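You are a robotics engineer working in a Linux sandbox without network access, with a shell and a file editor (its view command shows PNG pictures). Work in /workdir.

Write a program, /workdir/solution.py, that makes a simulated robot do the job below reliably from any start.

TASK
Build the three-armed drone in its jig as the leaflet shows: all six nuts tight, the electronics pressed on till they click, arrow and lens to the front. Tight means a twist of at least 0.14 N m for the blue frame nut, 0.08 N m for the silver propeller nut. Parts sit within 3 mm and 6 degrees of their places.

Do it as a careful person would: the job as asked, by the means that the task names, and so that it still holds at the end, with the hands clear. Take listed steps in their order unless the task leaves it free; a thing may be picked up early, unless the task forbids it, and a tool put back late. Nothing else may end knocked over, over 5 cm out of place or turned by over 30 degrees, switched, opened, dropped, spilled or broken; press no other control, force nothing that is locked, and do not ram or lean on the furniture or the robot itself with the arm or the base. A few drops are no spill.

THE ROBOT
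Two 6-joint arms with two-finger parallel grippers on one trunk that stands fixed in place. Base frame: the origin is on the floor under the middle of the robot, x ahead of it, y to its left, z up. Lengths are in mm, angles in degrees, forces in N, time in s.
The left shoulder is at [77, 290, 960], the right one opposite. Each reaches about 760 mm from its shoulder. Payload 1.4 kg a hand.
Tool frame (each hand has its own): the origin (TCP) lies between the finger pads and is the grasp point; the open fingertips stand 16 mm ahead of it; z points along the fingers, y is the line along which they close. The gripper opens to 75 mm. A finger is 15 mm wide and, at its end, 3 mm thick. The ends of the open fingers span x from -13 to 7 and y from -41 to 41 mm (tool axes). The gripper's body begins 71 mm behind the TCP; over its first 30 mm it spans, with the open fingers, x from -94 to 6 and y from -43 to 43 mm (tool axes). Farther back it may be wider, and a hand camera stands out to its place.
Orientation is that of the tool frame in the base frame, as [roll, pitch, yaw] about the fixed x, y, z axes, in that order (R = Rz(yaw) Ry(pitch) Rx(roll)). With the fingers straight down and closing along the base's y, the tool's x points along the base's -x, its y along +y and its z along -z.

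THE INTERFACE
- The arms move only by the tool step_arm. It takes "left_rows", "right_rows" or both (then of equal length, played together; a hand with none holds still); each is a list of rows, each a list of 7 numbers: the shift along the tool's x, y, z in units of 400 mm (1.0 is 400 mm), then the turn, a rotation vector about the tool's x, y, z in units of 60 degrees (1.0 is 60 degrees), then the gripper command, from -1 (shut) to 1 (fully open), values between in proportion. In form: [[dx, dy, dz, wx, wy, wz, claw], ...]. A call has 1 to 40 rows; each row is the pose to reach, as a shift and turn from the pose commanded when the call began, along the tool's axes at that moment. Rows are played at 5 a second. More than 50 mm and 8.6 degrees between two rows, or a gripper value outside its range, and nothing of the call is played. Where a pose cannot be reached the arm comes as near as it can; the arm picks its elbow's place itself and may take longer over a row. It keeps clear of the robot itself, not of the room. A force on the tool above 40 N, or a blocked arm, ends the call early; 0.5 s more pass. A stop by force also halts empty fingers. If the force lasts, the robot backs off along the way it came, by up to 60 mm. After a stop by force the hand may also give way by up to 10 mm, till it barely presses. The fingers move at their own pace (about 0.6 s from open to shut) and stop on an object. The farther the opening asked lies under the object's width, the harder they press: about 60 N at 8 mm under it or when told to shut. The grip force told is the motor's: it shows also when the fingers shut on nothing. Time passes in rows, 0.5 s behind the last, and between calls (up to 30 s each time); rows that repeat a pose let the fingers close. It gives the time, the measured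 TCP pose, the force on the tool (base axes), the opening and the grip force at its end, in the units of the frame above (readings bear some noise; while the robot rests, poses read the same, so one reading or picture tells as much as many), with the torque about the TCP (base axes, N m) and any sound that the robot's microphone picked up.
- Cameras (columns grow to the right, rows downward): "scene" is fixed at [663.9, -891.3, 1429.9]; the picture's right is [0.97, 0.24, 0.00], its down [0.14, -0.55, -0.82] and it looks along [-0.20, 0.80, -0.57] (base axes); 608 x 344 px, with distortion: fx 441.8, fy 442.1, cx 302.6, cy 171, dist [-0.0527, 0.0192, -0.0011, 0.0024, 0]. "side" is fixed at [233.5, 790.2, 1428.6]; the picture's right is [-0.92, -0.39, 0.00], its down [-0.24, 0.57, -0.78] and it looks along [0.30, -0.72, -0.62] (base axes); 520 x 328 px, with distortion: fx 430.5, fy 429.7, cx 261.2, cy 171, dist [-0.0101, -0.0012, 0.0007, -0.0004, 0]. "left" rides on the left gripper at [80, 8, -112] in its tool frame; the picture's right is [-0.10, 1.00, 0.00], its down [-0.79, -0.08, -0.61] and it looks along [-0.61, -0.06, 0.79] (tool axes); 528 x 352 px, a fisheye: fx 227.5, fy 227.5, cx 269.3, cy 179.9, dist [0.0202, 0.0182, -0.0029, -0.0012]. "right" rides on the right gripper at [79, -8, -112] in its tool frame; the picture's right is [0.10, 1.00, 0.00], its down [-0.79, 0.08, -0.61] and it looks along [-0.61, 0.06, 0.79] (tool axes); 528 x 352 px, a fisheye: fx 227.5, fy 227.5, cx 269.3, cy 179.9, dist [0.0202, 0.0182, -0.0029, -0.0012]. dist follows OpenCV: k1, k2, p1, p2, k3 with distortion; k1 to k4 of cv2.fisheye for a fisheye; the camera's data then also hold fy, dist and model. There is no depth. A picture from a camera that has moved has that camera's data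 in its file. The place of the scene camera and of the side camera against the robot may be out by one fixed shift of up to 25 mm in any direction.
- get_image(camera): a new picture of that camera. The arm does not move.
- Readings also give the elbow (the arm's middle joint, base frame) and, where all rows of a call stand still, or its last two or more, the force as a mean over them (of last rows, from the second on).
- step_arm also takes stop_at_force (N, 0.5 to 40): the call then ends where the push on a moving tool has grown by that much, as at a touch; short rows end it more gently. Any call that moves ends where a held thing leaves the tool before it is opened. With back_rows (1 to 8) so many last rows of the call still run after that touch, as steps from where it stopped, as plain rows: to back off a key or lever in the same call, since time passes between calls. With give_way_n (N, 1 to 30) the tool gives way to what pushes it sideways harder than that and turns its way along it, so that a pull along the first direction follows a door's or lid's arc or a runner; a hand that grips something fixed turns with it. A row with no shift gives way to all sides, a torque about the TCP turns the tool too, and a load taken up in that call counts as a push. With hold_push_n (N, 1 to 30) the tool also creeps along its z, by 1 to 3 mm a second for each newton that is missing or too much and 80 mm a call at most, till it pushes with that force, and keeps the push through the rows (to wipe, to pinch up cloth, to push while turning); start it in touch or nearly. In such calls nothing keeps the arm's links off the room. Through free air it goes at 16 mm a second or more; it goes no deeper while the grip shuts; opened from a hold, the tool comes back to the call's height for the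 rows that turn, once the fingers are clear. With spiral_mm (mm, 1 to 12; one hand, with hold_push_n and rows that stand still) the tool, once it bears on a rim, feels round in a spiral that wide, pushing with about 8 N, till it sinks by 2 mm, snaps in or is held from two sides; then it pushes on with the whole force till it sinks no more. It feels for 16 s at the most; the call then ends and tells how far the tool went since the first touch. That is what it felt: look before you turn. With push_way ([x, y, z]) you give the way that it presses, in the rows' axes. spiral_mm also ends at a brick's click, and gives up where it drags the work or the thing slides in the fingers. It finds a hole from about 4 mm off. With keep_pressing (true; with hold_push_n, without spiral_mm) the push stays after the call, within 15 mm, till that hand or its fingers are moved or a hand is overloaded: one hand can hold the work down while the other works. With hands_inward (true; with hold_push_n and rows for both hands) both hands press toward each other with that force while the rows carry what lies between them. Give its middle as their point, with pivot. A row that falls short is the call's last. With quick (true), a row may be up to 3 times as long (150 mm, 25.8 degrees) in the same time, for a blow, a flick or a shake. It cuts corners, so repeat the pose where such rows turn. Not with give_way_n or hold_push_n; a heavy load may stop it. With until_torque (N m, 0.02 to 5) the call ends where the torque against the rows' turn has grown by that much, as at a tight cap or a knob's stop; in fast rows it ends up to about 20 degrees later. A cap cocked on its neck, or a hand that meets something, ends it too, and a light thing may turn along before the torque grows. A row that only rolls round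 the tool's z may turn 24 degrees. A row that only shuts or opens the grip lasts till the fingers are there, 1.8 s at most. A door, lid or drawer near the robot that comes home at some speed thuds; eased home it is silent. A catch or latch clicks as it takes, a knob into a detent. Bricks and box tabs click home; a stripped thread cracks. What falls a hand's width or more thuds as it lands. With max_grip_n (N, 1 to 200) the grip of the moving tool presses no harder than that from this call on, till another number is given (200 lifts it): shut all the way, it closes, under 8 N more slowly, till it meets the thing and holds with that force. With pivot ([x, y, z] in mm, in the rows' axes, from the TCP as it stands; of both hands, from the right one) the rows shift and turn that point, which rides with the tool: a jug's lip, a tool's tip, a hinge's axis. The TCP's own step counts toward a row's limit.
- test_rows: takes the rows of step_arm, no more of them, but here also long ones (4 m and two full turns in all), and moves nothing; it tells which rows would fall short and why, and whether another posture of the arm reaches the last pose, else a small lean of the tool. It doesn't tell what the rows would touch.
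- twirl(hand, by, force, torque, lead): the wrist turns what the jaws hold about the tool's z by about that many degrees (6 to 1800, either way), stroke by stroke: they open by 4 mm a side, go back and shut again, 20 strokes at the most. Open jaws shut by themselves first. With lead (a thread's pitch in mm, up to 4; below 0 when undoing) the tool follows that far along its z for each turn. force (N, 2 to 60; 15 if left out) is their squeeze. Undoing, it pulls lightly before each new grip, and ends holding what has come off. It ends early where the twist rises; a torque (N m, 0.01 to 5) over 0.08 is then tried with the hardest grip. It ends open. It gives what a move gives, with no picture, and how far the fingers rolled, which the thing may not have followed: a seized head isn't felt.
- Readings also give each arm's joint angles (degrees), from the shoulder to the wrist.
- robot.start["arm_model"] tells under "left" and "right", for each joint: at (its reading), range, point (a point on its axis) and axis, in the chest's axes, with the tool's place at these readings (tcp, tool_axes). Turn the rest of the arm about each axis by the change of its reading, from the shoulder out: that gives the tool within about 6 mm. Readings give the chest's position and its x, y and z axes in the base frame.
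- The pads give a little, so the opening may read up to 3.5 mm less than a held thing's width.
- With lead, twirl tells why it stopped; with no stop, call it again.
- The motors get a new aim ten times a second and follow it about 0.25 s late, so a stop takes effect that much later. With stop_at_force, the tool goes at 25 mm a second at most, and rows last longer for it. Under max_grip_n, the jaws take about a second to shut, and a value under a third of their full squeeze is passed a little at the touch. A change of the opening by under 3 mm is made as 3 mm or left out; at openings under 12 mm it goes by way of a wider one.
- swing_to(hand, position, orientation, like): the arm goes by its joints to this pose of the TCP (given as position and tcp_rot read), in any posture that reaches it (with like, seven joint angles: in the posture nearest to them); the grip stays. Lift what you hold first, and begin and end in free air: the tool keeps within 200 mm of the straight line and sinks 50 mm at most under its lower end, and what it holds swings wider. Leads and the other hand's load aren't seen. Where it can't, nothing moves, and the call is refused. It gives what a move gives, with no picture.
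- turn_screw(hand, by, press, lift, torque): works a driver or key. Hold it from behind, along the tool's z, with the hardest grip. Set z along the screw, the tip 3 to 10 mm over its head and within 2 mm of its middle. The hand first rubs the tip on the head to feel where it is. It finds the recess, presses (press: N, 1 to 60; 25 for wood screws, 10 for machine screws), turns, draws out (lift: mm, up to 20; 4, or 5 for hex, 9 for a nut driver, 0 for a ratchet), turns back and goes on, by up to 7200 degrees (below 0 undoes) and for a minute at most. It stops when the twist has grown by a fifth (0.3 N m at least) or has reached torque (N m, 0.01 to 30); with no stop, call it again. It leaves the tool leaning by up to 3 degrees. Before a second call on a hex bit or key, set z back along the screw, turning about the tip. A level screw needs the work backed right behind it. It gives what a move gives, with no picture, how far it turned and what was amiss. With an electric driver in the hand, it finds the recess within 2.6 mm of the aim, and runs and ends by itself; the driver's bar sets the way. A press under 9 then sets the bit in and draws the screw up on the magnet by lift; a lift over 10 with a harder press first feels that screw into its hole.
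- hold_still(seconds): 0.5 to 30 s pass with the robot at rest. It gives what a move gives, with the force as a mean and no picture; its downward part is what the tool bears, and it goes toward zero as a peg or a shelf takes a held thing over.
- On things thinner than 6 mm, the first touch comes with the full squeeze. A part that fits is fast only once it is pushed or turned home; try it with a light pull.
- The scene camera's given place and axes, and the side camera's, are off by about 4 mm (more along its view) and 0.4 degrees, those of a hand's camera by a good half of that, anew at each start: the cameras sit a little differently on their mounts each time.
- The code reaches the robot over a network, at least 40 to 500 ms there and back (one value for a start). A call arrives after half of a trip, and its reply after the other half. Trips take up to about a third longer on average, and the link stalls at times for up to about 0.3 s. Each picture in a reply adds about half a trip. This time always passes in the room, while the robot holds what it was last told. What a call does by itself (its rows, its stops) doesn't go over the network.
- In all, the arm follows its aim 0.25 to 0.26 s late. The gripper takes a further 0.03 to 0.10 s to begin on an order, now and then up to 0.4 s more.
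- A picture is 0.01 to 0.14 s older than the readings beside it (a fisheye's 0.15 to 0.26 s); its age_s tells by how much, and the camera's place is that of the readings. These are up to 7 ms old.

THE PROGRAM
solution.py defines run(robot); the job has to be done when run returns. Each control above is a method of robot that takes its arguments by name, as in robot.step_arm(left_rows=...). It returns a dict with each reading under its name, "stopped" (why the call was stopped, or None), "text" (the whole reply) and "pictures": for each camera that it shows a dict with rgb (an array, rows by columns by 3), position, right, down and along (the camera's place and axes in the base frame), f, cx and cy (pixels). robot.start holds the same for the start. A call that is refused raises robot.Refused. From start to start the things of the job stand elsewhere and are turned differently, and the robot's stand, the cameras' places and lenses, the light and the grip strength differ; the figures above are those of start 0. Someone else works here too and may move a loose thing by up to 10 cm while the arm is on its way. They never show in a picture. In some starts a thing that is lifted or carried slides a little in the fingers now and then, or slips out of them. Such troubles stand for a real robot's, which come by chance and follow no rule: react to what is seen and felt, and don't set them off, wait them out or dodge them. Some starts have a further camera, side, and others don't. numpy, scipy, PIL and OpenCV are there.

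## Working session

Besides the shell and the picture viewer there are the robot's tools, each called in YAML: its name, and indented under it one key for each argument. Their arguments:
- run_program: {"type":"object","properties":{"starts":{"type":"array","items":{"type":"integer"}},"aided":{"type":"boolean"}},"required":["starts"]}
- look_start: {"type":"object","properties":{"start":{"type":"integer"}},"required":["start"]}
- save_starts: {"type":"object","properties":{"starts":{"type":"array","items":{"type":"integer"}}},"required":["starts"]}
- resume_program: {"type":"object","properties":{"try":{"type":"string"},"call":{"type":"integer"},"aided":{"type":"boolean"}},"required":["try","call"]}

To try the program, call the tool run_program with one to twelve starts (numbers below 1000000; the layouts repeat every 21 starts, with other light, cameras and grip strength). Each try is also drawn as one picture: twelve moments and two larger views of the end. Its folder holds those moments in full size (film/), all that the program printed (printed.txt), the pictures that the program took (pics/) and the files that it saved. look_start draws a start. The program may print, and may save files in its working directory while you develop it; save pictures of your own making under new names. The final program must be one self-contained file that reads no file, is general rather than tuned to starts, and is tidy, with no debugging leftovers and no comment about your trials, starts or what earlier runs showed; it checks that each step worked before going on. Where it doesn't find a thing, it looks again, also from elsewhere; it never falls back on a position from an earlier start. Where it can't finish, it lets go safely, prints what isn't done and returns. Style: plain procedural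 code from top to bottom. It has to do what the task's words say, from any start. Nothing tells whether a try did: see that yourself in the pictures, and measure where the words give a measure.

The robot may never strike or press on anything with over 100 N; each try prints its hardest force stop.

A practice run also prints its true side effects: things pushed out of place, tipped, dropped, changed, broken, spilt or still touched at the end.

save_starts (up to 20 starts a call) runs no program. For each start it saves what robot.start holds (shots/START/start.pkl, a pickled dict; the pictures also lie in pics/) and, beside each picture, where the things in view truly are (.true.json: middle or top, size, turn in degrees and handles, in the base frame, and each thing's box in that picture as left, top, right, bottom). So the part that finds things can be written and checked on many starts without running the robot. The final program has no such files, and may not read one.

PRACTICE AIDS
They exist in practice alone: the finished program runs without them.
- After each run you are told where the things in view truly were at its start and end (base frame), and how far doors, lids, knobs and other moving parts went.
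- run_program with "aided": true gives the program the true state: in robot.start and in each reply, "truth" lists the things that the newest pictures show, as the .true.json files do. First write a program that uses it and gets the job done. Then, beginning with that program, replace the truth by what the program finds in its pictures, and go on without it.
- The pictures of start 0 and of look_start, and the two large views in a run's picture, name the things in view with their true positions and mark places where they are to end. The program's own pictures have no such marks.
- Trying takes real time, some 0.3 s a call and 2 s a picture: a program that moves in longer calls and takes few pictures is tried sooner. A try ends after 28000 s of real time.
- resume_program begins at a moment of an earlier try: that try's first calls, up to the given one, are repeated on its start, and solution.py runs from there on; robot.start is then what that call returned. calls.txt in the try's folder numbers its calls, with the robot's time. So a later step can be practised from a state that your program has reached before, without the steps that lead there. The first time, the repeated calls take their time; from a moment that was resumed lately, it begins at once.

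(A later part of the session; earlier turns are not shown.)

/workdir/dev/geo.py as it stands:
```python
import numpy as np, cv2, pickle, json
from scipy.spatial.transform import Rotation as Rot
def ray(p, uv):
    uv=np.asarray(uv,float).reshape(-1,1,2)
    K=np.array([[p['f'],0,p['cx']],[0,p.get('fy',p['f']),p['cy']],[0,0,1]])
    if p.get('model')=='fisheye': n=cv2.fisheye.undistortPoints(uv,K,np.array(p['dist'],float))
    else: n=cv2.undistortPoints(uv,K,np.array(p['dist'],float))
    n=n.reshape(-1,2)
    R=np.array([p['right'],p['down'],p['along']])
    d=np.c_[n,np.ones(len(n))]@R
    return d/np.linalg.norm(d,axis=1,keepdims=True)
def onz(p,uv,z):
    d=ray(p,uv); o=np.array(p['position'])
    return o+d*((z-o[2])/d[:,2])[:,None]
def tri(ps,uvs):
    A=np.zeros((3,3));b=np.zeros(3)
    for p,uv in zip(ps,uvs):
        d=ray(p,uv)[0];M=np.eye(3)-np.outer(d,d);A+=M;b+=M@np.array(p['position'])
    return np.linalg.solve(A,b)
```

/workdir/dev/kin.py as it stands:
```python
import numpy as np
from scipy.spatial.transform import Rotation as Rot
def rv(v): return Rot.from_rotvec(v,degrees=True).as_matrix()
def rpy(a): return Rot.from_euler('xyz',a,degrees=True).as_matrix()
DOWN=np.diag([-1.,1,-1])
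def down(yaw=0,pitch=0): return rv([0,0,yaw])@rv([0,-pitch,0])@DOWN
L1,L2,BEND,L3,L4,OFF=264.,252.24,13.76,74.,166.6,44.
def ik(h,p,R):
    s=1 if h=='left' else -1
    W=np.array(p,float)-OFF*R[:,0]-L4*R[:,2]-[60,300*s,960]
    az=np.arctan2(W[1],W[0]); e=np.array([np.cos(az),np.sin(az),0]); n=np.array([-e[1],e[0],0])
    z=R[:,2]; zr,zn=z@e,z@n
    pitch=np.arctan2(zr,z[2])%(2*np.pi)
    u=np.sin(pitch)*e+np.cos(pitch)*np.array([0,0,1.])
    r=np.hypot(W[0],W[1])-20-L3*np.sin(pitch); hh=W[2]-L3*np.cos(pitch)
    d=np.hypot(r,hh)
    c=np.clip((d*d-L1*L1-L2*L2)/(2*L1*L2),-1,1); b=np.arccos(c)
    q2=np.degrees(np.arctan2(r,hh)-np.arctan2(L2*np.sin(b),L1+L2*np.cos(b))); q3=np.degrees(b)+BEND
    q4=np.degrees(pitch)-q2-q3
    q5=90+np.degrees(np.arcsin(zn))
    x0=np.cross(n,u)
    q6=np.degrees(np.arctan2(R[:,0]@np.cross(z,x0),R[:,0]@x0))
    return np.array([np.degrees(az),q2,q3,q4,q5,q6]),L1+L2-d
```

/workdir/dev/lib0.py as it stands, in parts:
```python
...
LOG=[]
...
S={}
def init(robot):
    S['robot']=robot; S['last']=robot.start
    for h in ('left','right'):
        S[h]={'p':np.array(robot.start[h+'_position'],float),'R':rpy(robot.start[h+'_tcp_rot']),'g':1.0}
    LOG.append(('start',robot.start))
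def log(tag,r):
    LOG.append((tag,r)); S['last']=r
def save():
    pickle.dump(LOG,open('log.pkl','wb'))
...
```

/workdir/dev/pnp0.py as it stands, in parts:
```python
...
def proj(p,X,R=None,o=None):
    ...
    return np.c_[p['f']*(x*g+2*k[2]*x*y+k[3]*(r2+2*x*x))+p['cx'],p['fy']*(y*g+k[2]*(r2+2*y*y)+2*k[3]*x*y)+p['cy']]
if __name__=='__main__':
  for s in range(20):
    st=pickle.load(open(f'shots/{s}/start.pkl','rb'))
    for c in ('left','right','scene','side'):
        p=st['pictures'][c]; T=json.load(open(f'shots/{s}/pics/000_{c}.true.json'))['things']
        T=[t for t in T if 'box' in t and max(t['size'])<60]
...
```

```bash
cd /workdir; cat >> dev/kin.py <<'EOF'
def fk(h,q):
    s=1 if h=='left' else -1
    a,q2,q3,q4,q5,q6=np.radians(q); b=np.radians(BEND)
    e=np.array([np.cos(a),np.sin(a),0]); n=np.array([-e[1],e[0],0]); k=np.array([0,0,1.])
    d=lambda t:np.sin(t)*e+np.cos(t)*k
    u=d(q2+q3+q4)
    W=np.array([60,300*s,960])+20*e+L1*d(q2)+L2*d(q2+q3-b)+L3*u
    z=np.sin(q5)*u-np.cos(q5)*n; x0=np.cross(n,u)
    x=np.cos(q6)*x0+np.sin(q6)*np.cross(z,x0)
    return W+OFF*x+L4*z,np.c_[x,np.cross(z,x),z]
def reach(h,p,R,m=6):
    q,mm=ik(h,p,R)
    return mm>m and abs(q[3])<86 and abs(q[5])<115 and 5<q[4]<175 and q[2]<170
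EOF
cat > dev/lib1.py <<'EOF'
def jmove(h,p,R,g=None,hold=2,tag='jmove',**kw):
    c=S[h]; g=c['g'] if g is None else g
    q0,_=ik(h,c['p'],c['R']); q1,_=ik(h,p,R)
    p1=np.array(p,float)
    n=max(1,int(np.ceil(max(np.linalg.norm(p1-c['p'])/35,np.abs(q1-q0).sum()/9))))
    while True:
        P=[fk(h,q0+(q1-q0)*k/n) for k in range(n+1)]
        if all(np.linalg.norm(a[0]-b[0])<48 and Rot.from_matrix(a[1].T@b[1]).magnitude()<np.radians(8.3) for a,b in zip(P,P[1:])): break
        n+=1
    P=P[1:]+[P[-1]]*hold
    while P:
        part,P=P[:40],P[40:]
        rows=[[float(x) for x in list(c['R'].T@(a-c['p'])/400)+list(Rot.from_matrix(c['R'].T@b).as_rotvec(degrees=True)/60)+[g]] for a,b in part]
        r=S['robot'].step_arm(**{h+'_rows':rows},**kw); log(tag,r)
        c['p'],c['R'],c['g']=part[-1][0],part[-1][1],g
    e=np.array(r[h+'_position'])-p; er=Rot.from_matrix(rpy(r[h+'_tcp_rot'])@R.T).as_rotvec(degrees=True)
    print(tag,h,'t',r['t'],'cmd',p1.round(1),'err',e.round(1),er.round(1),'F',r[h+'_ft_force'],'w',r[h+'_gripper_width'],'stop',r['stopped'],[k for k in r if 'reach' in k])
    return r
def shot(h,tag):
    r=S['robot'].get_image(camera=h); r.update({k:v for k,v in S['last'].items() if k.startswith(h)}); LOG.append((tag,r))
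EOF
cat > dev/e2.py <<'EOF'
def run(robot):
    init(robot)
    try:
        jmove('right',[250,-400,980],down())
        n=np.array([-0.865,0,0.5]); up=np.array([0.5,0,0.865]); c=np.array([845,-18,882.])
        for h,ys in (('left',(150,50,-20)),('right',(-190,-90,-20))):
            s=1 if h=='left' else -1
            jmove(h,[560,200*s,980],down(0,50))
            for y in ys:
                for u in (140,70,0):
                    for d in range(45,200,5):
                        p=c+up*u+n*d+[0,y+18,0]
                        yaw=np.degrees(np.arctan2(p[1]-300*s,p[0]-60))*0.7
                        R=down(yaw,66)
                        if reach(h,p,R): break
                    else: continue
                    print(d)
                    jmove(h,p,R); shot(h,'leaf')
            jmove(h,[560,200*s,980],down(0,50)); jmove(h,[300,350*s,980],down())
        T={'jig':(485,25,790),'jigf':(560,25,790),'plate':(700,297,750),'green':(690,125,750),'gps':(694,-40,750),'ant':(602,-57,780),'fc':(410,349,750),'bat':(443,225,750),'nut':(363,173,750),'cam':(348,-105,750),'arm':(423,-230,750),'snut':(536,-98,750),'prop':(556,-216,750)}
        for h in ('left','right'):
            s=1 if h=='left' else -1
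            for name,t in T.items():
                t=np.array(t,float)
                if name[:3]!='jig' and t[1]*s<0: continue
                az=np.degrees(np.arctan2(t[1]-300*s,t[0]-60))
                for dy,pitch in ((0,0),(0,-25),(0,25),(-60,0),(60,0),(-100,0),(100,0),(-45,25),(45,25),(0,45)):
                    R=down(az+dy,pitch)
                    for hz in (55,75,95):
                        # the thing some 12 degrees above the middle of the picture
                        dirn=R@np.array([-0.40,0,0.92]); dirn/=np.linalg.norm(dirn)
                        off=R@np.array([80,0,-112.])
                        k=(t[2]-(t[2]+hz+off[2]))/dirn[2]
                        p=t-dirn*k-off
                        if reach(h,p,R) and p[2]>(850 if (p[0]>440 and abs(p[1])<170) else 805) and p[2]+off[2]>850 and p[0]<720: break
                    else: continue
                    if np.linalg.norm(S[h]['p']-p)>70:
                        jmove(h,[0.8*S[h]['p'][0]+12,0.8*S[h]['p'][1]+60*s,900],S[h]['R'] if reach(h,[0.8*S[h]['p'][0]+12,0.8*S[h]['p'][1]+60*s,900],S[h]['R']) else down(az,20),hold=0)
                    jmove(h,p,R); shot(h,name)
            jmove(h,[400,300*s,950],down(0,20)); jmove(h,[250,400*s,980],down())
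    finally:
        save()
EOF
cat dev/lib0.py dev/kin.py dev/lib1.py dev/e2.py > solution.py; python3 -c "
import sys; sys.path.insert(0,'dev')
from kin import *
q=np.array([10,30,70,50,80,40.]); print(ik('left',*fk('left',q)))"
```

```text
(array([10., 30., 70., 50., 80., 40.]), np.float64(60.90199524180389))
```

run_program:
  starts: [0]
  aided: true

```text
start 0: the program ran to its end; ended at 413 s after 182 calls; force stops 0; side effects: none; picture: runs/004_start0/film.png
truly, at the start (base frame, mm): motor arm middle [349.0, -254.0, 764.0], turned -105.0 degrees; orange propeller middle [556.0, -216.0, 746.0], turned 111.0 degrees; motor arm middle [423.0, -230.0, 764.0], turned -88.0 degrees; orange propeller middle [608.0, -314.0, 746.0], turned -2.0 degrees; motor arm middle [469.0, -222.0, 764.0], turned -90.0 degrees; orange propeller middle [489.0, -362.0, 744.0], turned -12.0 degrees; upper frame plate middle [711.0, 297.0, 760.0], turned -105.0 degrees; blue frame nut middle [425.0, 155.0, 748.0], turned -6.0 degrees; blue frame nut middle [338.0, 118.0, 748.0], turned -95.0 degrees; blue frame nut middle [363.0, 173.0, 748.0], turned -94.0 degrees; silver propeller nut middle [536.0, -98.0, 751.0], turned -99.0 degrees; silver propeller nut middle [568.0, -138.0, 751.0], turned 36.0 degrees; silver propeller nut middle [678.0, 97.0, 751.0], turned 160.0 degrees; flight controller middle [410.0, 349.0, 749.0], turned 18.0 degrees; flight battery middle [443.0, 225.0, 751.0], turned -77.0 degrees; nose camera middle [348.0, -105.0, 752.0], turned 141.0 degrees
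truly, at the end (base frame, mm): motor arm middle [349.0, -254.0, 764.0], turned -105.0 degrees; orange propeller middle [556.0, -216.0, 746.0], turned 111.0 degrees; motor arm middle [423.0, -230.0, 764.0], turned -88.0 degrees; orange propeller middle [608.0, -314.0, 746.0], turned -2.0 degrees; motor arm middle [469.0, -222.0, 764.0], turned -90.0 degrees; orange propeller middle [489.0, -362.0, 744.0], turned -12.0 degrees; upper frame plate middle [711.0, 297.0, 760.0], turned -105.0 degrees; blue frame nut middle [425.0, 155.0, 748.0], turned -6.0 degrees; blue frame nut middle [338.0, 118.0, 748.0], turned -95.0 degrees; blue frame nut middle [363.0, 173.0, 748.0], turned -94.0 degrees; silver propeller nut middle [536.0, -98.0, 751.0], turned -99.0 degrees; silver propeller nut middle [568.0, -138.0, 751.0], turned 36.0 degrees; silver propeller nut middle [678.0, 97.0, 751.0], turned 160.0 degrees; flight controller middle [410.0, 349.0, 749.0], turned 18.0 degrees; flight battery middle [443.0, 225.0, 751.0], turned -77.0 degrees; nose camera middle [348.0, -105.0, 752.0], turned 141.0 degrees
 -0.2] F [0.7, -0.6, -0.4] w 74.9 stop None []
jmove right t 328.8 cmd [ 421.7 -230.2  825. ] err [0.4 0.2 1.2] [ 0.3 -0.4  0.5] F [0.6, -0.3, -0.6] w 74.9 stop None []
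jmove right t 332.4 cmd [ 382.3 -237.8  825. ] err [-0.6  0.9 -1.1] [-0.2  0.5  0. ] F [0.8, 0.5, 0.1] w 74.9 stop None []
jmove right t 337.0 cmd [ 422.1 -229.   825. ] err [1.3 1.3 1.3] [-0.1 -0.5  0.5] F [-0.4, 0.5, -0.2] w 74.9 stop None []
jmove right t 341.1 cmd [ 422.6 -231.2  825. ] err [ 1.   0.  -0.6] [-0.1  0.  -0.2] F [-0.3, 0.0, 0.1] w 74.9 stop None []
jmove right t 346.1 cmd [ 423.  -228.7  825. ] err [-0.8  1.1 -0.9] [-0.1  0.4  0.2] F [2.3, -0.1, 0.2] w 74.9 stop None []
jmove right t 352.2 cmd [ 423.5 -231.2  825. ] err [ 0.1  0.1 -0.6] [ 0.  -0.  -0.2] F [-0.9, 0.6, 0.2] w 74.9 stop None []
jmove right t 358.2 cmd [ 388.7 -206.8  825. ] err [-0.5 -1.  -1.4] [-0.3  0.7  0.2] F [0.4, 0.3, -0.2] w 74.9 stop None []
jmove right t 362.9 cmd [ 399.8 -264.3  825. ] err [ 0.3 -0.3 -0.5] [-0.4 -0.2 -0.1] F [0.2, -0.1, 0.1] w 74.9 stop None []
jmove right t 364.7 cmd [ 331.8 -271.5  900. ] err [2.9 1.7 0.3] [-0.4 -0.5 -0. ] F [-0.2, 0.6, -0.1] w 74.9 stop None []
jmove right t 369.7 cmd [ 386.1 -161.6  845. ] err [0.8 0.1 0.5] [0.2 0.1 0.3] F [0.6, -0.1, -0.2] w 74.9 stop None []
jmove right t 371.7 cmd [ 320.9 -189.3  900. ] err [1.5 1.4 2.4] [ 0.3 -0.3  0.3] F [0.8, 1.0, 0.1] w 74.9 stop None []
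jmove right t 376.1 cmd [ 515.1 -222.9  825. ] err [0.9 1.1 3.4] [-0.  -0.4  0.2] F [-1.0, 0.1, -0.5] w 74.9 stop None []
jmove right t 381.9 cmd [ 556.  -214.7  825. ] err [1.5 2.  2.9] [-0.1 -0.7  0.3] F [0.3, 0.8, 1.2] w 74.9 stop None []
jmove right t 388.0 cmd [ 556.4 -217.2  825. ] err [-1.  -0.6 -3.7] [-0.2  0.2 -0.3] F [1.1, -0.4, -0.2] w 74.9 stop None []
jmove right t 394.5 cmd [ 522.2 -192.   825. ] err [-0.9 -0.4 -3. ] [-0.1  0.5  0.2] F [1.3, 0.4, 0.8] w 74.9 stop None []
jmove right t 398.9 cmd [ 532.  -249.8  825. ] err [-0.9  2.1 -1.5] [-0.4  0.3 -0.2] F [0.1, 0.3, 0.4] w 74.9 stop None []
jmove right t 400.8 cmd [ 437.6 -259.8  900. ] err [ 0.7 -1.5  0.9] [-0.2 -0.1  0. ] F [1.5, -0.2, -0.1] w 74.9 stop None []
jmove right t 406.1 cmd [ 395.5 -243.2  845. ] err [-1.   0.8 -0.7] [-0.2  0.6  0.2] F [0.8, -0.8, -0.7] w 74.9 stop None []
jmove right t 410.0 cmd [ 400. -300.  950.] err [-1.   2.8  0. ] [-0.1 -0.3  0.3] F [-0.1, 0.1, 0.5] w 74.9 stop None []
jmove right t 413.0 cmd [ 250. -400.  980.] err [ 1.  -0.9  0.7] [-0.1 -0.4 -0. ] F [-0.5, 0.3, 0.2] w 74.9 stop None []
```

```bash
cd /workdir; cat > dev/view.py <<'EOF'
import sys; sys.path.insert(0,'/workdir/dev')
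from geo import *
from pnp0 import proj
def sheet(ims,cols,path,scale=1):
    ims=[cv2.resize(i,None,fx=scale,fy=scale,interpolation=cv2.INTER_CUBIC) if scale!=1 else i for i in ims]
    H=max(i.shape[0] for i in ims);W=max(i.shape[1] for i in ims)
    rows=(len(ims)+cols-1)//cols
    out=np.zeros((rows*H,cols*W,3),np.uint8)
    for k,i in enumerate(ims):
        out[k//cols*H:k//cols*H+i.shape[0],k%cols*W:k%cols*W+i.shape[1]]=i
        cv2.putText(out,str(k),(k%cols*W+3,k//cols*H+14),0,0.5,(255,255,0),1)
    cv2.imwrite(path,out[:,:,::-1])
def pics(L,tag): return [list(r['pictures'].values())[0] for t,r in L if t==tag and r.get('pictures')]
def ortho(p,o,a,b,w,h,res):
    u,v=np.meshgrid(np.arange(-w/2,w/2,res),np.arange(-h/2,h/2,res))
    X=np.array(o)+u[...,None]*np.array(a)+v[...,None]*np.array(b)
    uv=proj(p,X.reshape(-1,3)).reshape(*u.shape,2).astype(np.float32)
    return cv2.remap(p['rgb'],uv[...,0],uv[...,1],cv2.INTER_LANCZOS4)
EOF
python3 -c "
import sys; sys.path.insert(0,'dev')
from view import *
import collections
L=pickle.load(open('runs/004_start0/log.pkl','rb'))
print(collections.Counter(t for t,r in L))
sheet([p['rgb'] for p in pics(L,'leaf')],4,'/tmp/a.png')
"
```

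```text
Counter({'jmove': 106, 'jig': 10, 'bat': 9, 'leaf': 8, 'fc': 8, 'nut': 8, 'cam': 8, 'arm': 8, 'jigf': 6, 'prop': 6, 'plate': 2, 'ant': 2, 'start': 1, 'snut': 1})
```

View /tmp/a.png

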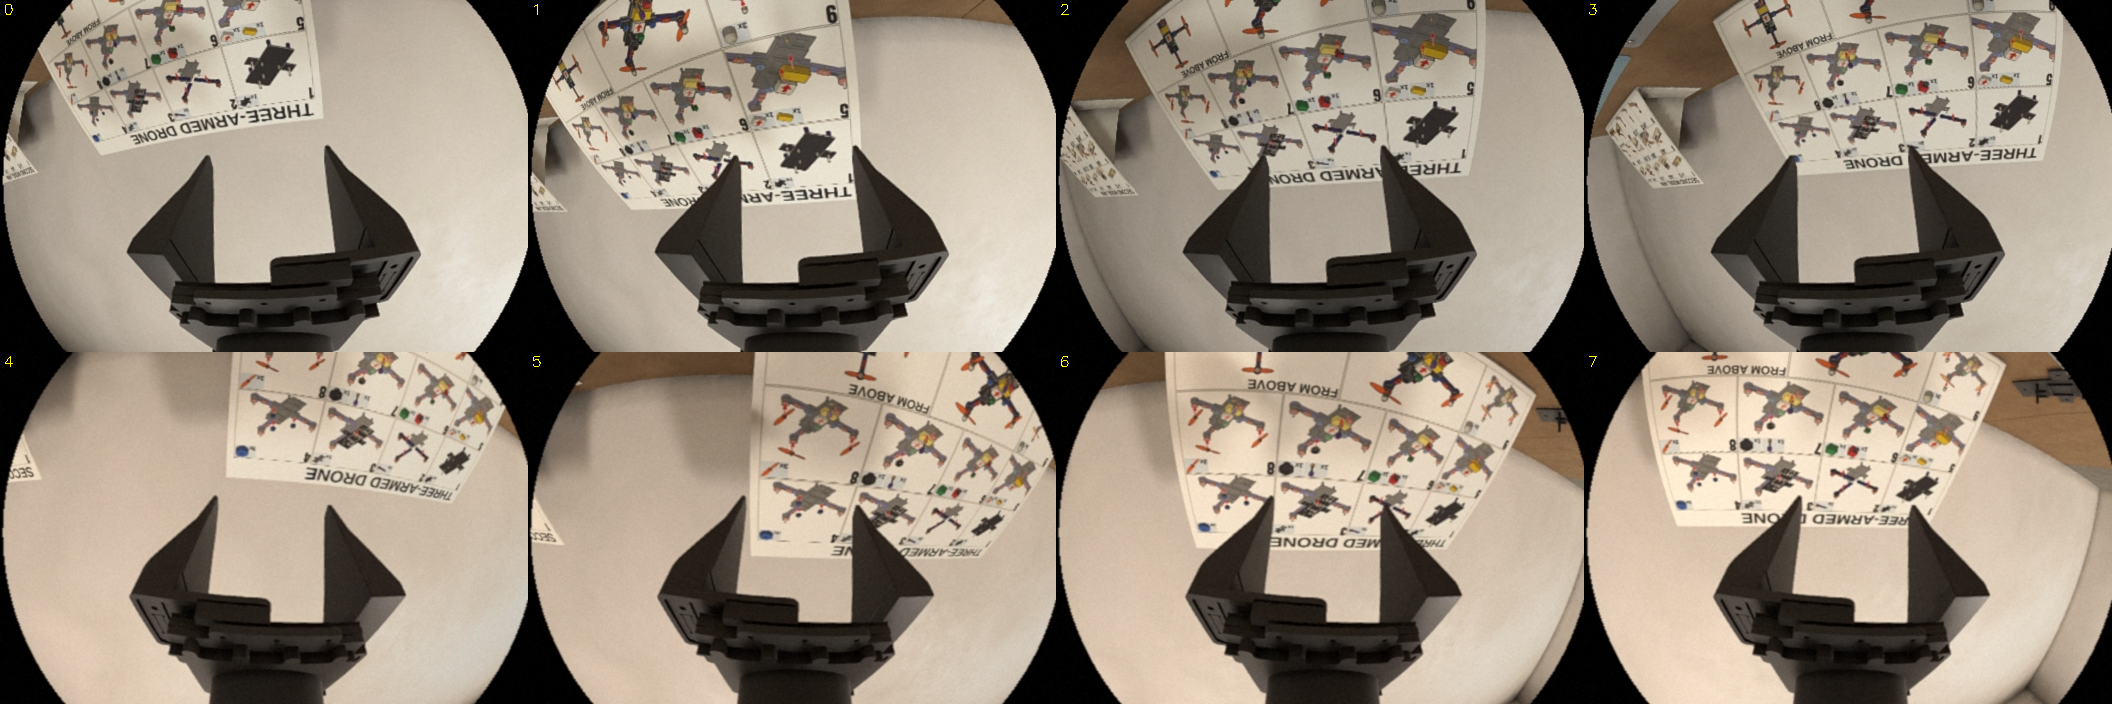

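```bash
cd /workdir; python3 -c "
import sys; sys.path.insert(0,'dev')
from view import *
L=pickle.load(open('runs/004_start0/log.pkl','rb'))
P=pics(L,'leaf')
f=lambda k,y:ortho(P[k],[845,y,882],[0,-1,0],[-0.5,0,-0.865],300,330,0.3)
sheet([f(1,70),f(6,-100)],2,'/tmp/a.png')
"
```

```text
(no output)
```

View /tmp/a.png

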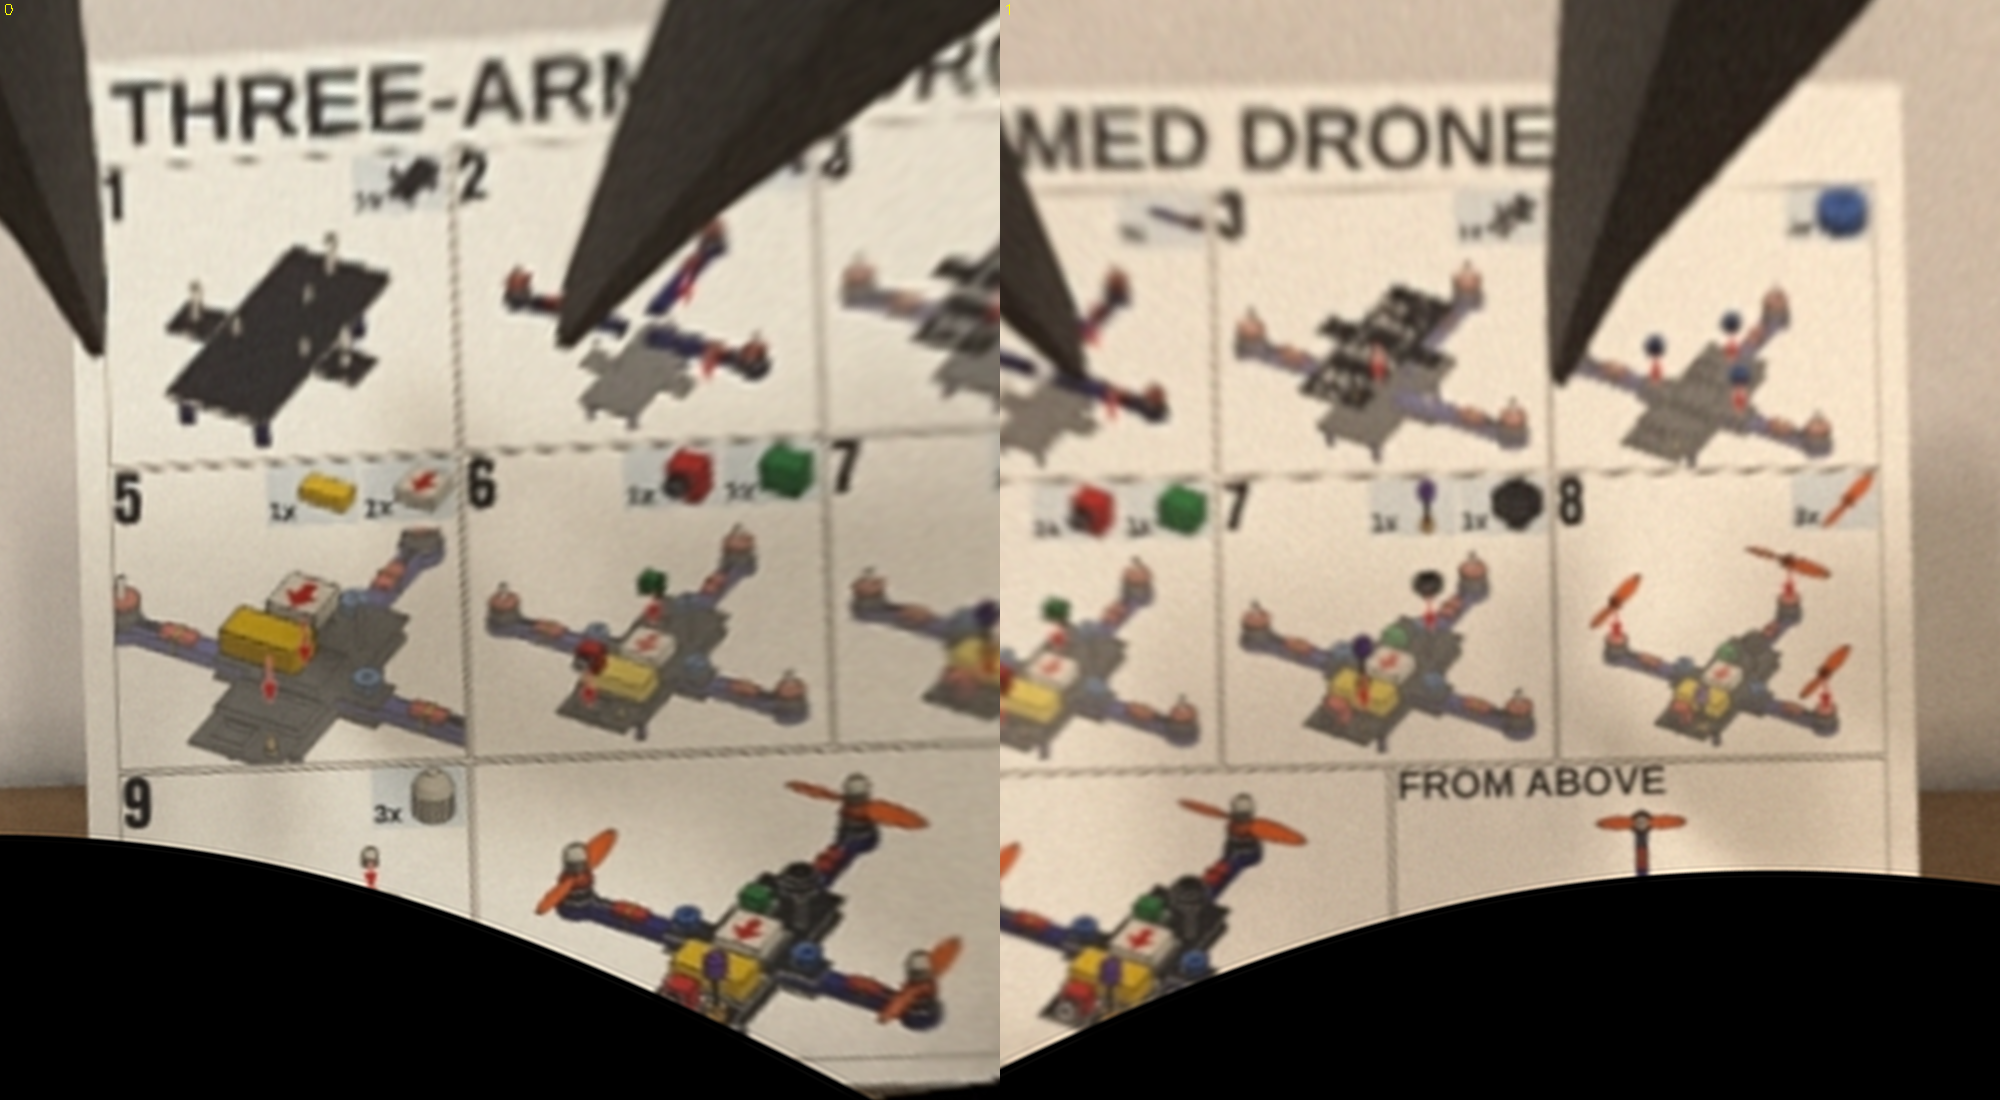

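```bash
cd /workdir; python3 -c "
import sys; sys.path.insert(0,'dev')
from view import *
L=pickle.load(open('runs/004_start0/log.pkl','rb'))
P=pics(L,'jig')+pics(L,'jigf')
sheet([p['rgb'][:240,60:470] for p in P],4,'/tmp/a.png',1.2)
P=pics(L,'plate')+pics(L,'ant')+pics(L,'snut')+pics(L,'arm')[:3]+pics(L,'cam')[:4]+pics(L,'prop')[:2]+pics(L,'fc')[:1]+pics(L,'nut')[:1]
sheet([p['rgb'][:240,60:470] for p in P],4,'/tmp/b.png',1.2)
"
```

```text
(no output)
```

View /tmp/a.png

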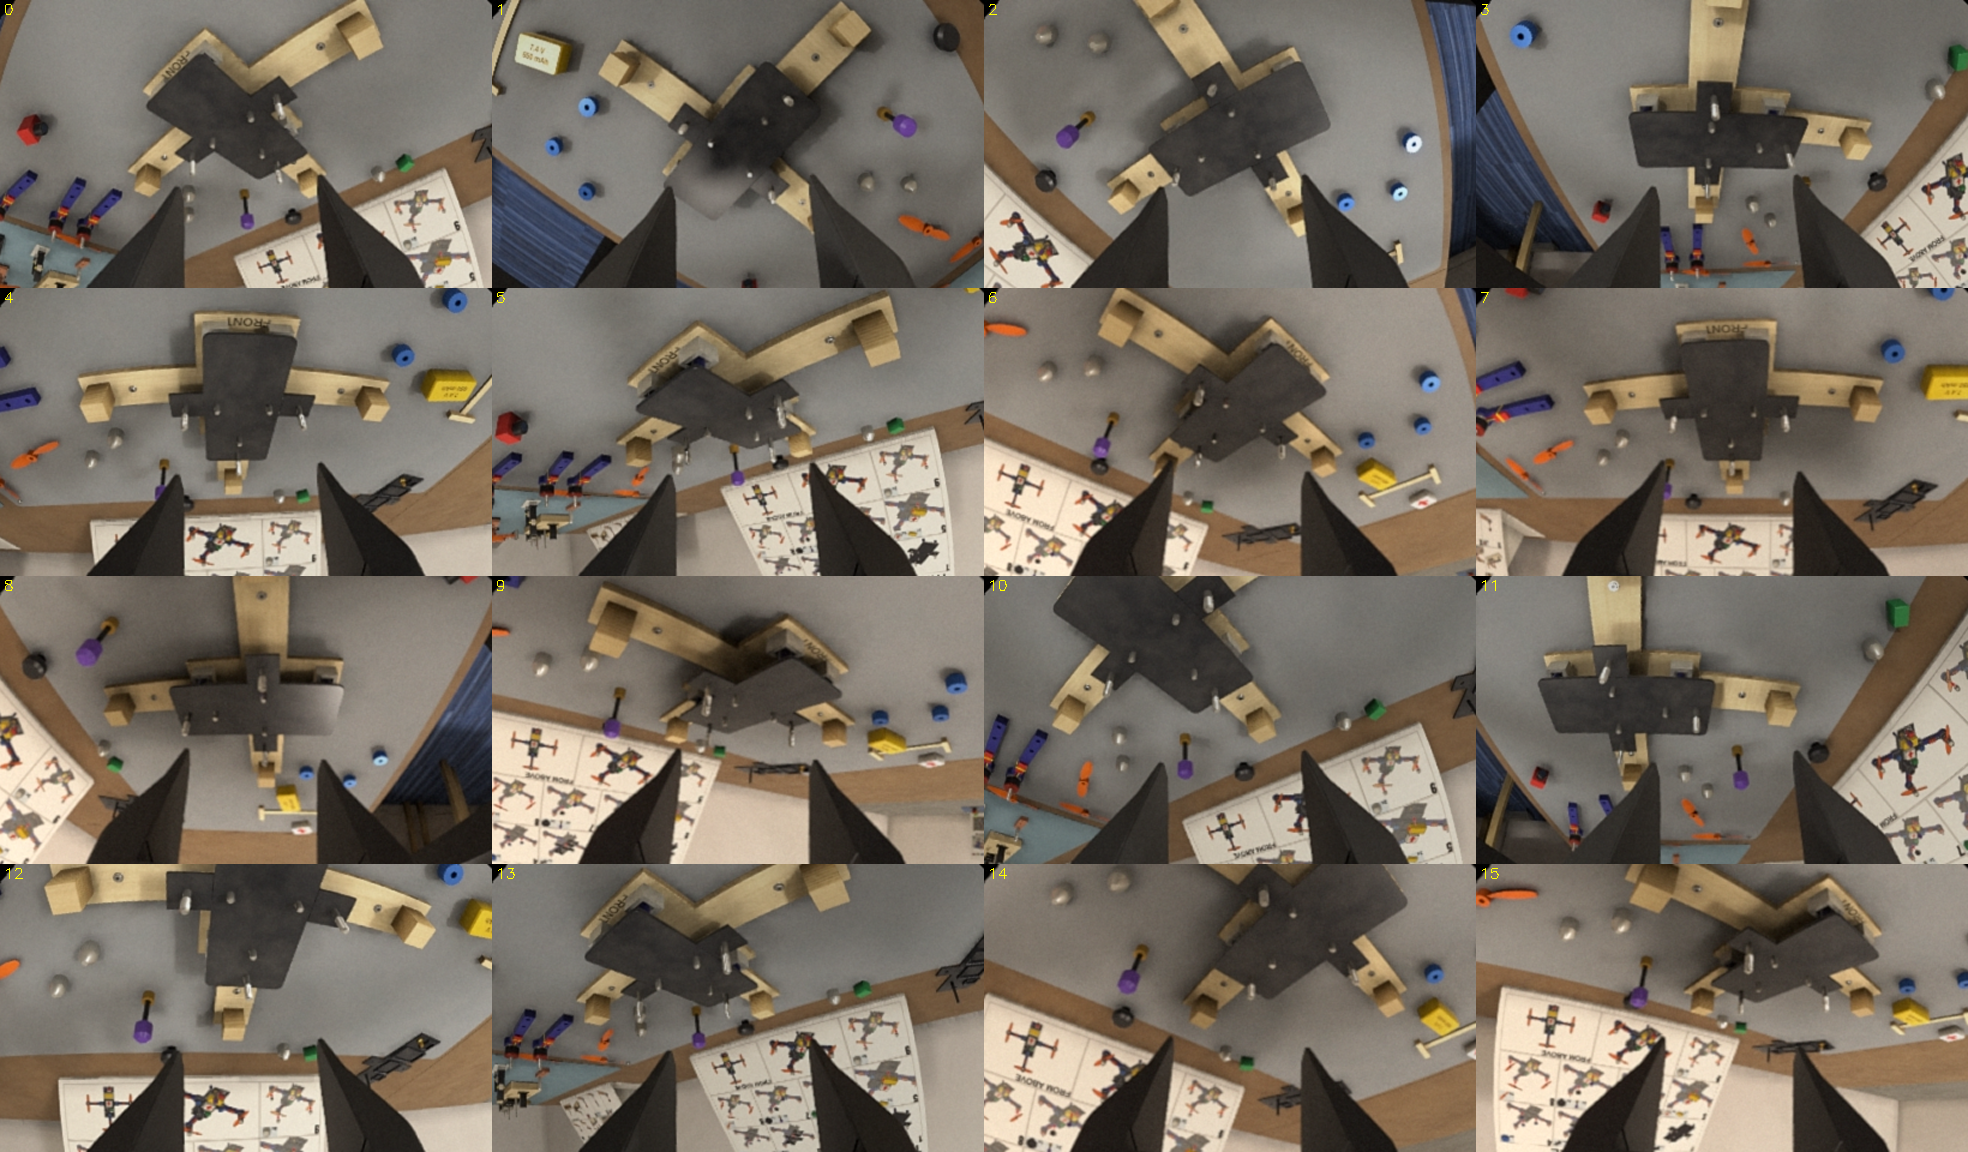

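View /tmp/b.png

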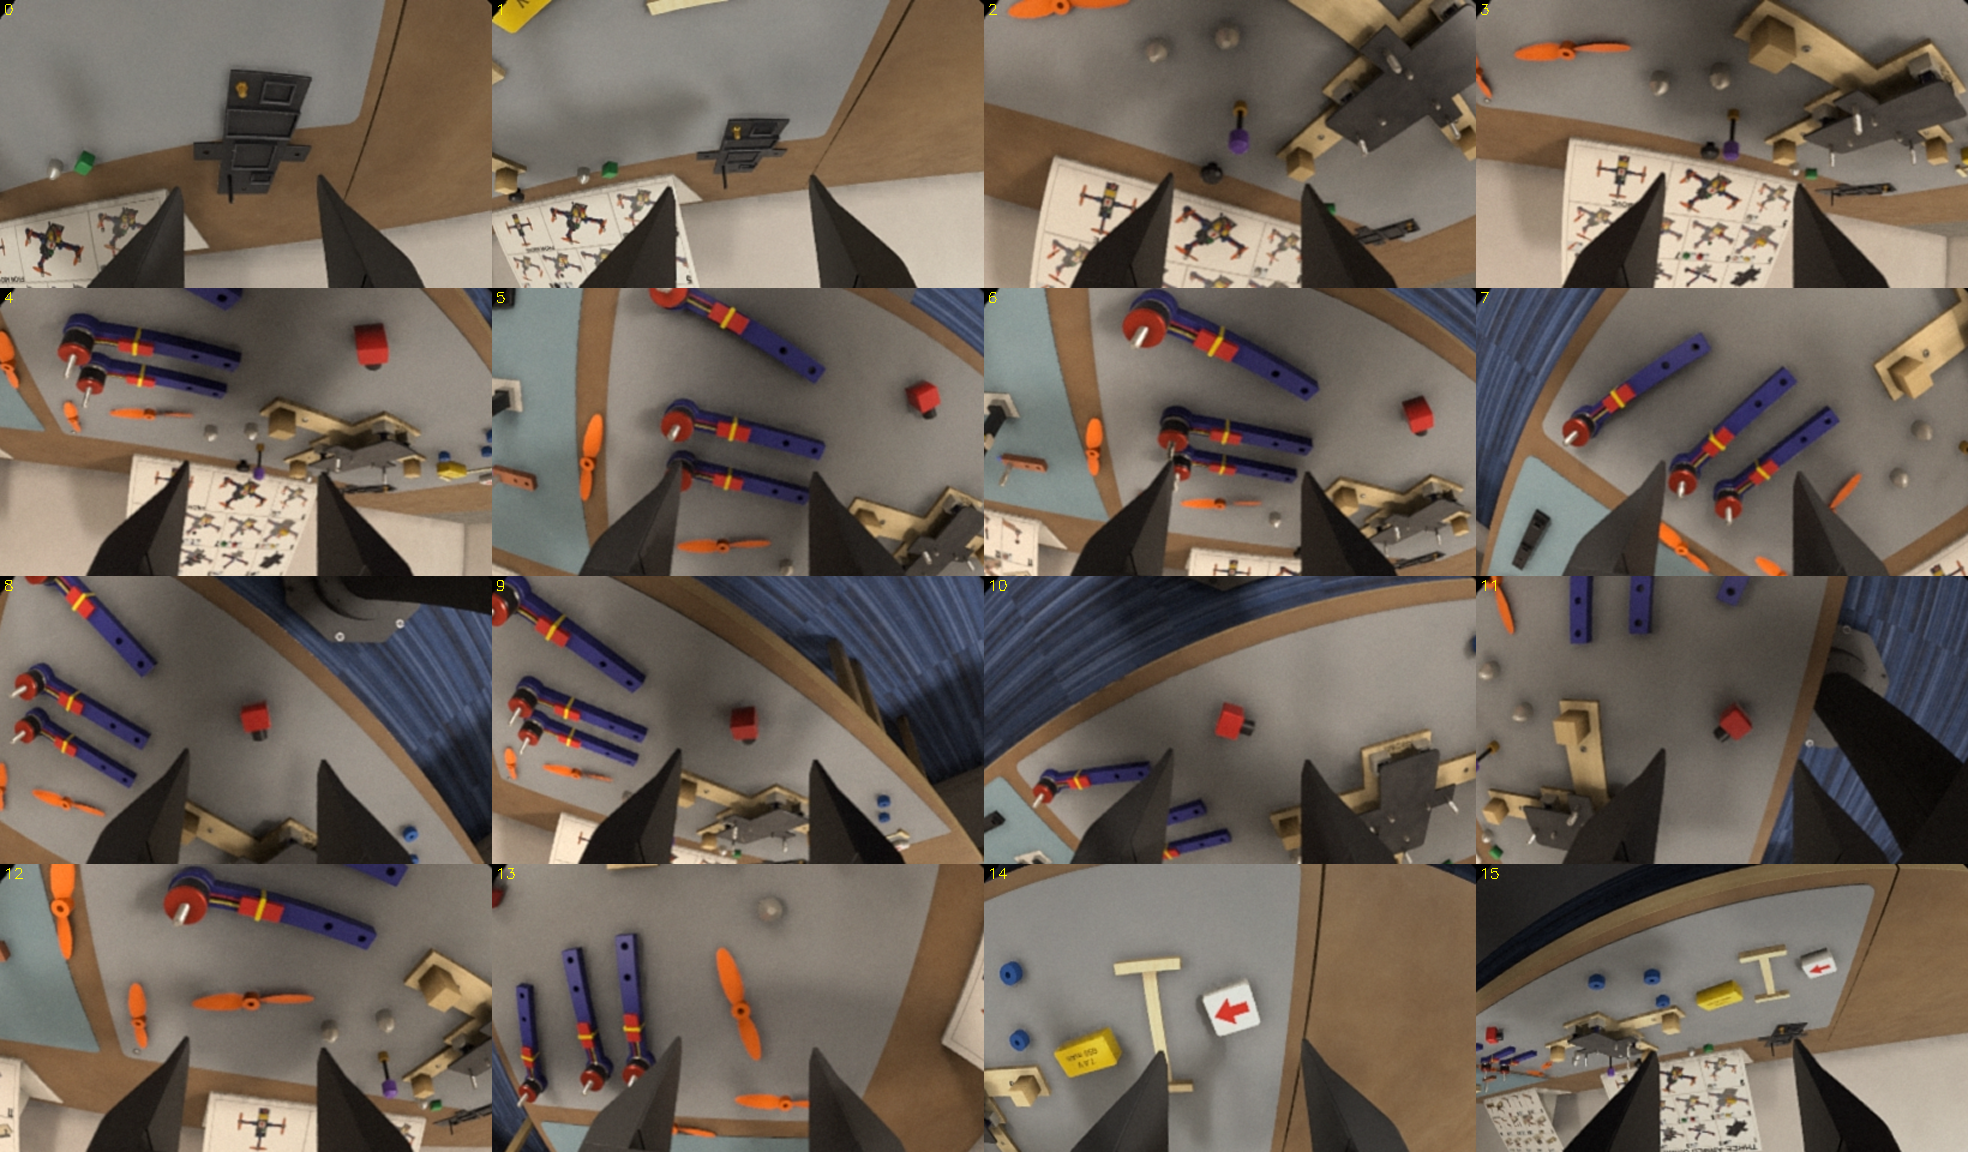

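```bash
cd /workdir; cat > dev/layouts.py <<'EOF'
import sys; sys.path.insert(0,'dev')
from view import *
from scipy.optimize import least_squares
def fixed(s,c):
    st=pickle.load(open(f'shots/{s}/start.pkl','rb'))
    p=dict(st['pictures'][c]); T=json.load(open(f'shots/{s}/pics/000_{c}.true.json'))['things']
    T=[t for t in T if 'box' in t and max(t['size'])<60]
    X=np.array([t['centre'] for t in T]); uv=np.array([[(t['box'][0]+t['box'][2])/2,(t['box'][1]+t['box'][3])/2] for t in T])
    R0=np.array([p['right'],p['down'],p['along']])
    f=lambda x:np.r_[(proj(p,X,R0@Rot.from_rotvec(x[:3],degrees=True).as_matrix().T,p['position']+x[3:])-uv).ravel(),x[3:]/30]
    x=least_squares(f,np.zeros(6),loss='soft_l1').x
    p['right'],p['down'],p['along']=R0@Rot.from_rotvec(x[:3],degrees=True).as_matrix().T; p['position']=p['position']+x[3:]
    return p
if __name__=='__main__':
  ims=[]
  for s in range(20):
    ps=[fixed(s,c) for c in ('scene','side')]
    p=min(ps,key=lambda p:p['along'][2]+0.0004*np.linalg.norm(p['position']-[500,0,750]))
    im=ortho(p,[500,0,750],[0,-1,0],[-1,0,0],1200,800,1.25).copy()
    for sg in (1,-1):
        for r,col in ((530,(0,255,0)),(620,(255,255,0)),(690,(255,0,0))):
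            cv2.circle(im,(int((600-300*sg)/1.25),int((900-60)/1.25)),int(r/1.25),col,1)
    cv2.putText(im,str(s),(30,40),0,1.2,(255,255,255),2)
    ims.append(im)
  for k in range(5): sheet(ims[k*4:k*4+4],2,f'/tmp/l{k}.png')
  for s in range(20):
    T=json.load(open(f'shots/{s}/pics/000_scene.true.json'))['things']
    d=[(round(min(np.hypot(t['centre'][0]-60,t['centre'][1]-300*g) for g in (1,-1))),t['name'].split()[0]) for t in T]
    print(s,[x for x in sorted(d)[::-1] if x[0]>600])
EOF
python3 dev/layouts.py
```

```text
0 [(651, 'upper'), (650, 'silver')]
1 [(676, 'silver')]
2 [(660, 'orange'), (623, 'flight')]
3 [(696, 'flight'), (628, 'flight')]
4 [(683, 'orange'), (617, 'flight'), (613, 'orange')]
5 [(696, 'orange'), (651, 'silver'), (643, 'flight'), (615, 'orange')]
6 [(689, 'orange'), (676, 'orange'), (601, 'silver')]
7 [(643, 'silver')]
8 [(688, 'orange'), (625, 'orange')]
9 [(689, 'orange'), (657, 'flight')]
10 [(672, 'orange'), (642, 'nose')]
11 [(690, 'flight'), (623, 'orange'), (618, 'orange'), (613, 'silver')]
12 [(657, 'silver'), (611, 'silver'), (604, 'orange')]
13 [(689, 'flight'), (641, 'orange'), (616, 'silver')]
14 [(687, 'nose'), (654, 'orange'), (641, 'silver'), (623, 'flight'), (619, 'silver'), (604, 'flight')]
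15 [(682, 'silver'), (663, 'orange'), (602, 'flight')]
16 [(688, 'silver'), (676, 'flight')]
17 [(745, 'orange'), (698, 'orange'), (652, 'silver')]
18 [(744, 'orange'), (677, 'orange')]
19 [(680, 'silver'), (655, 'silver'), (611, 'orange')]
```

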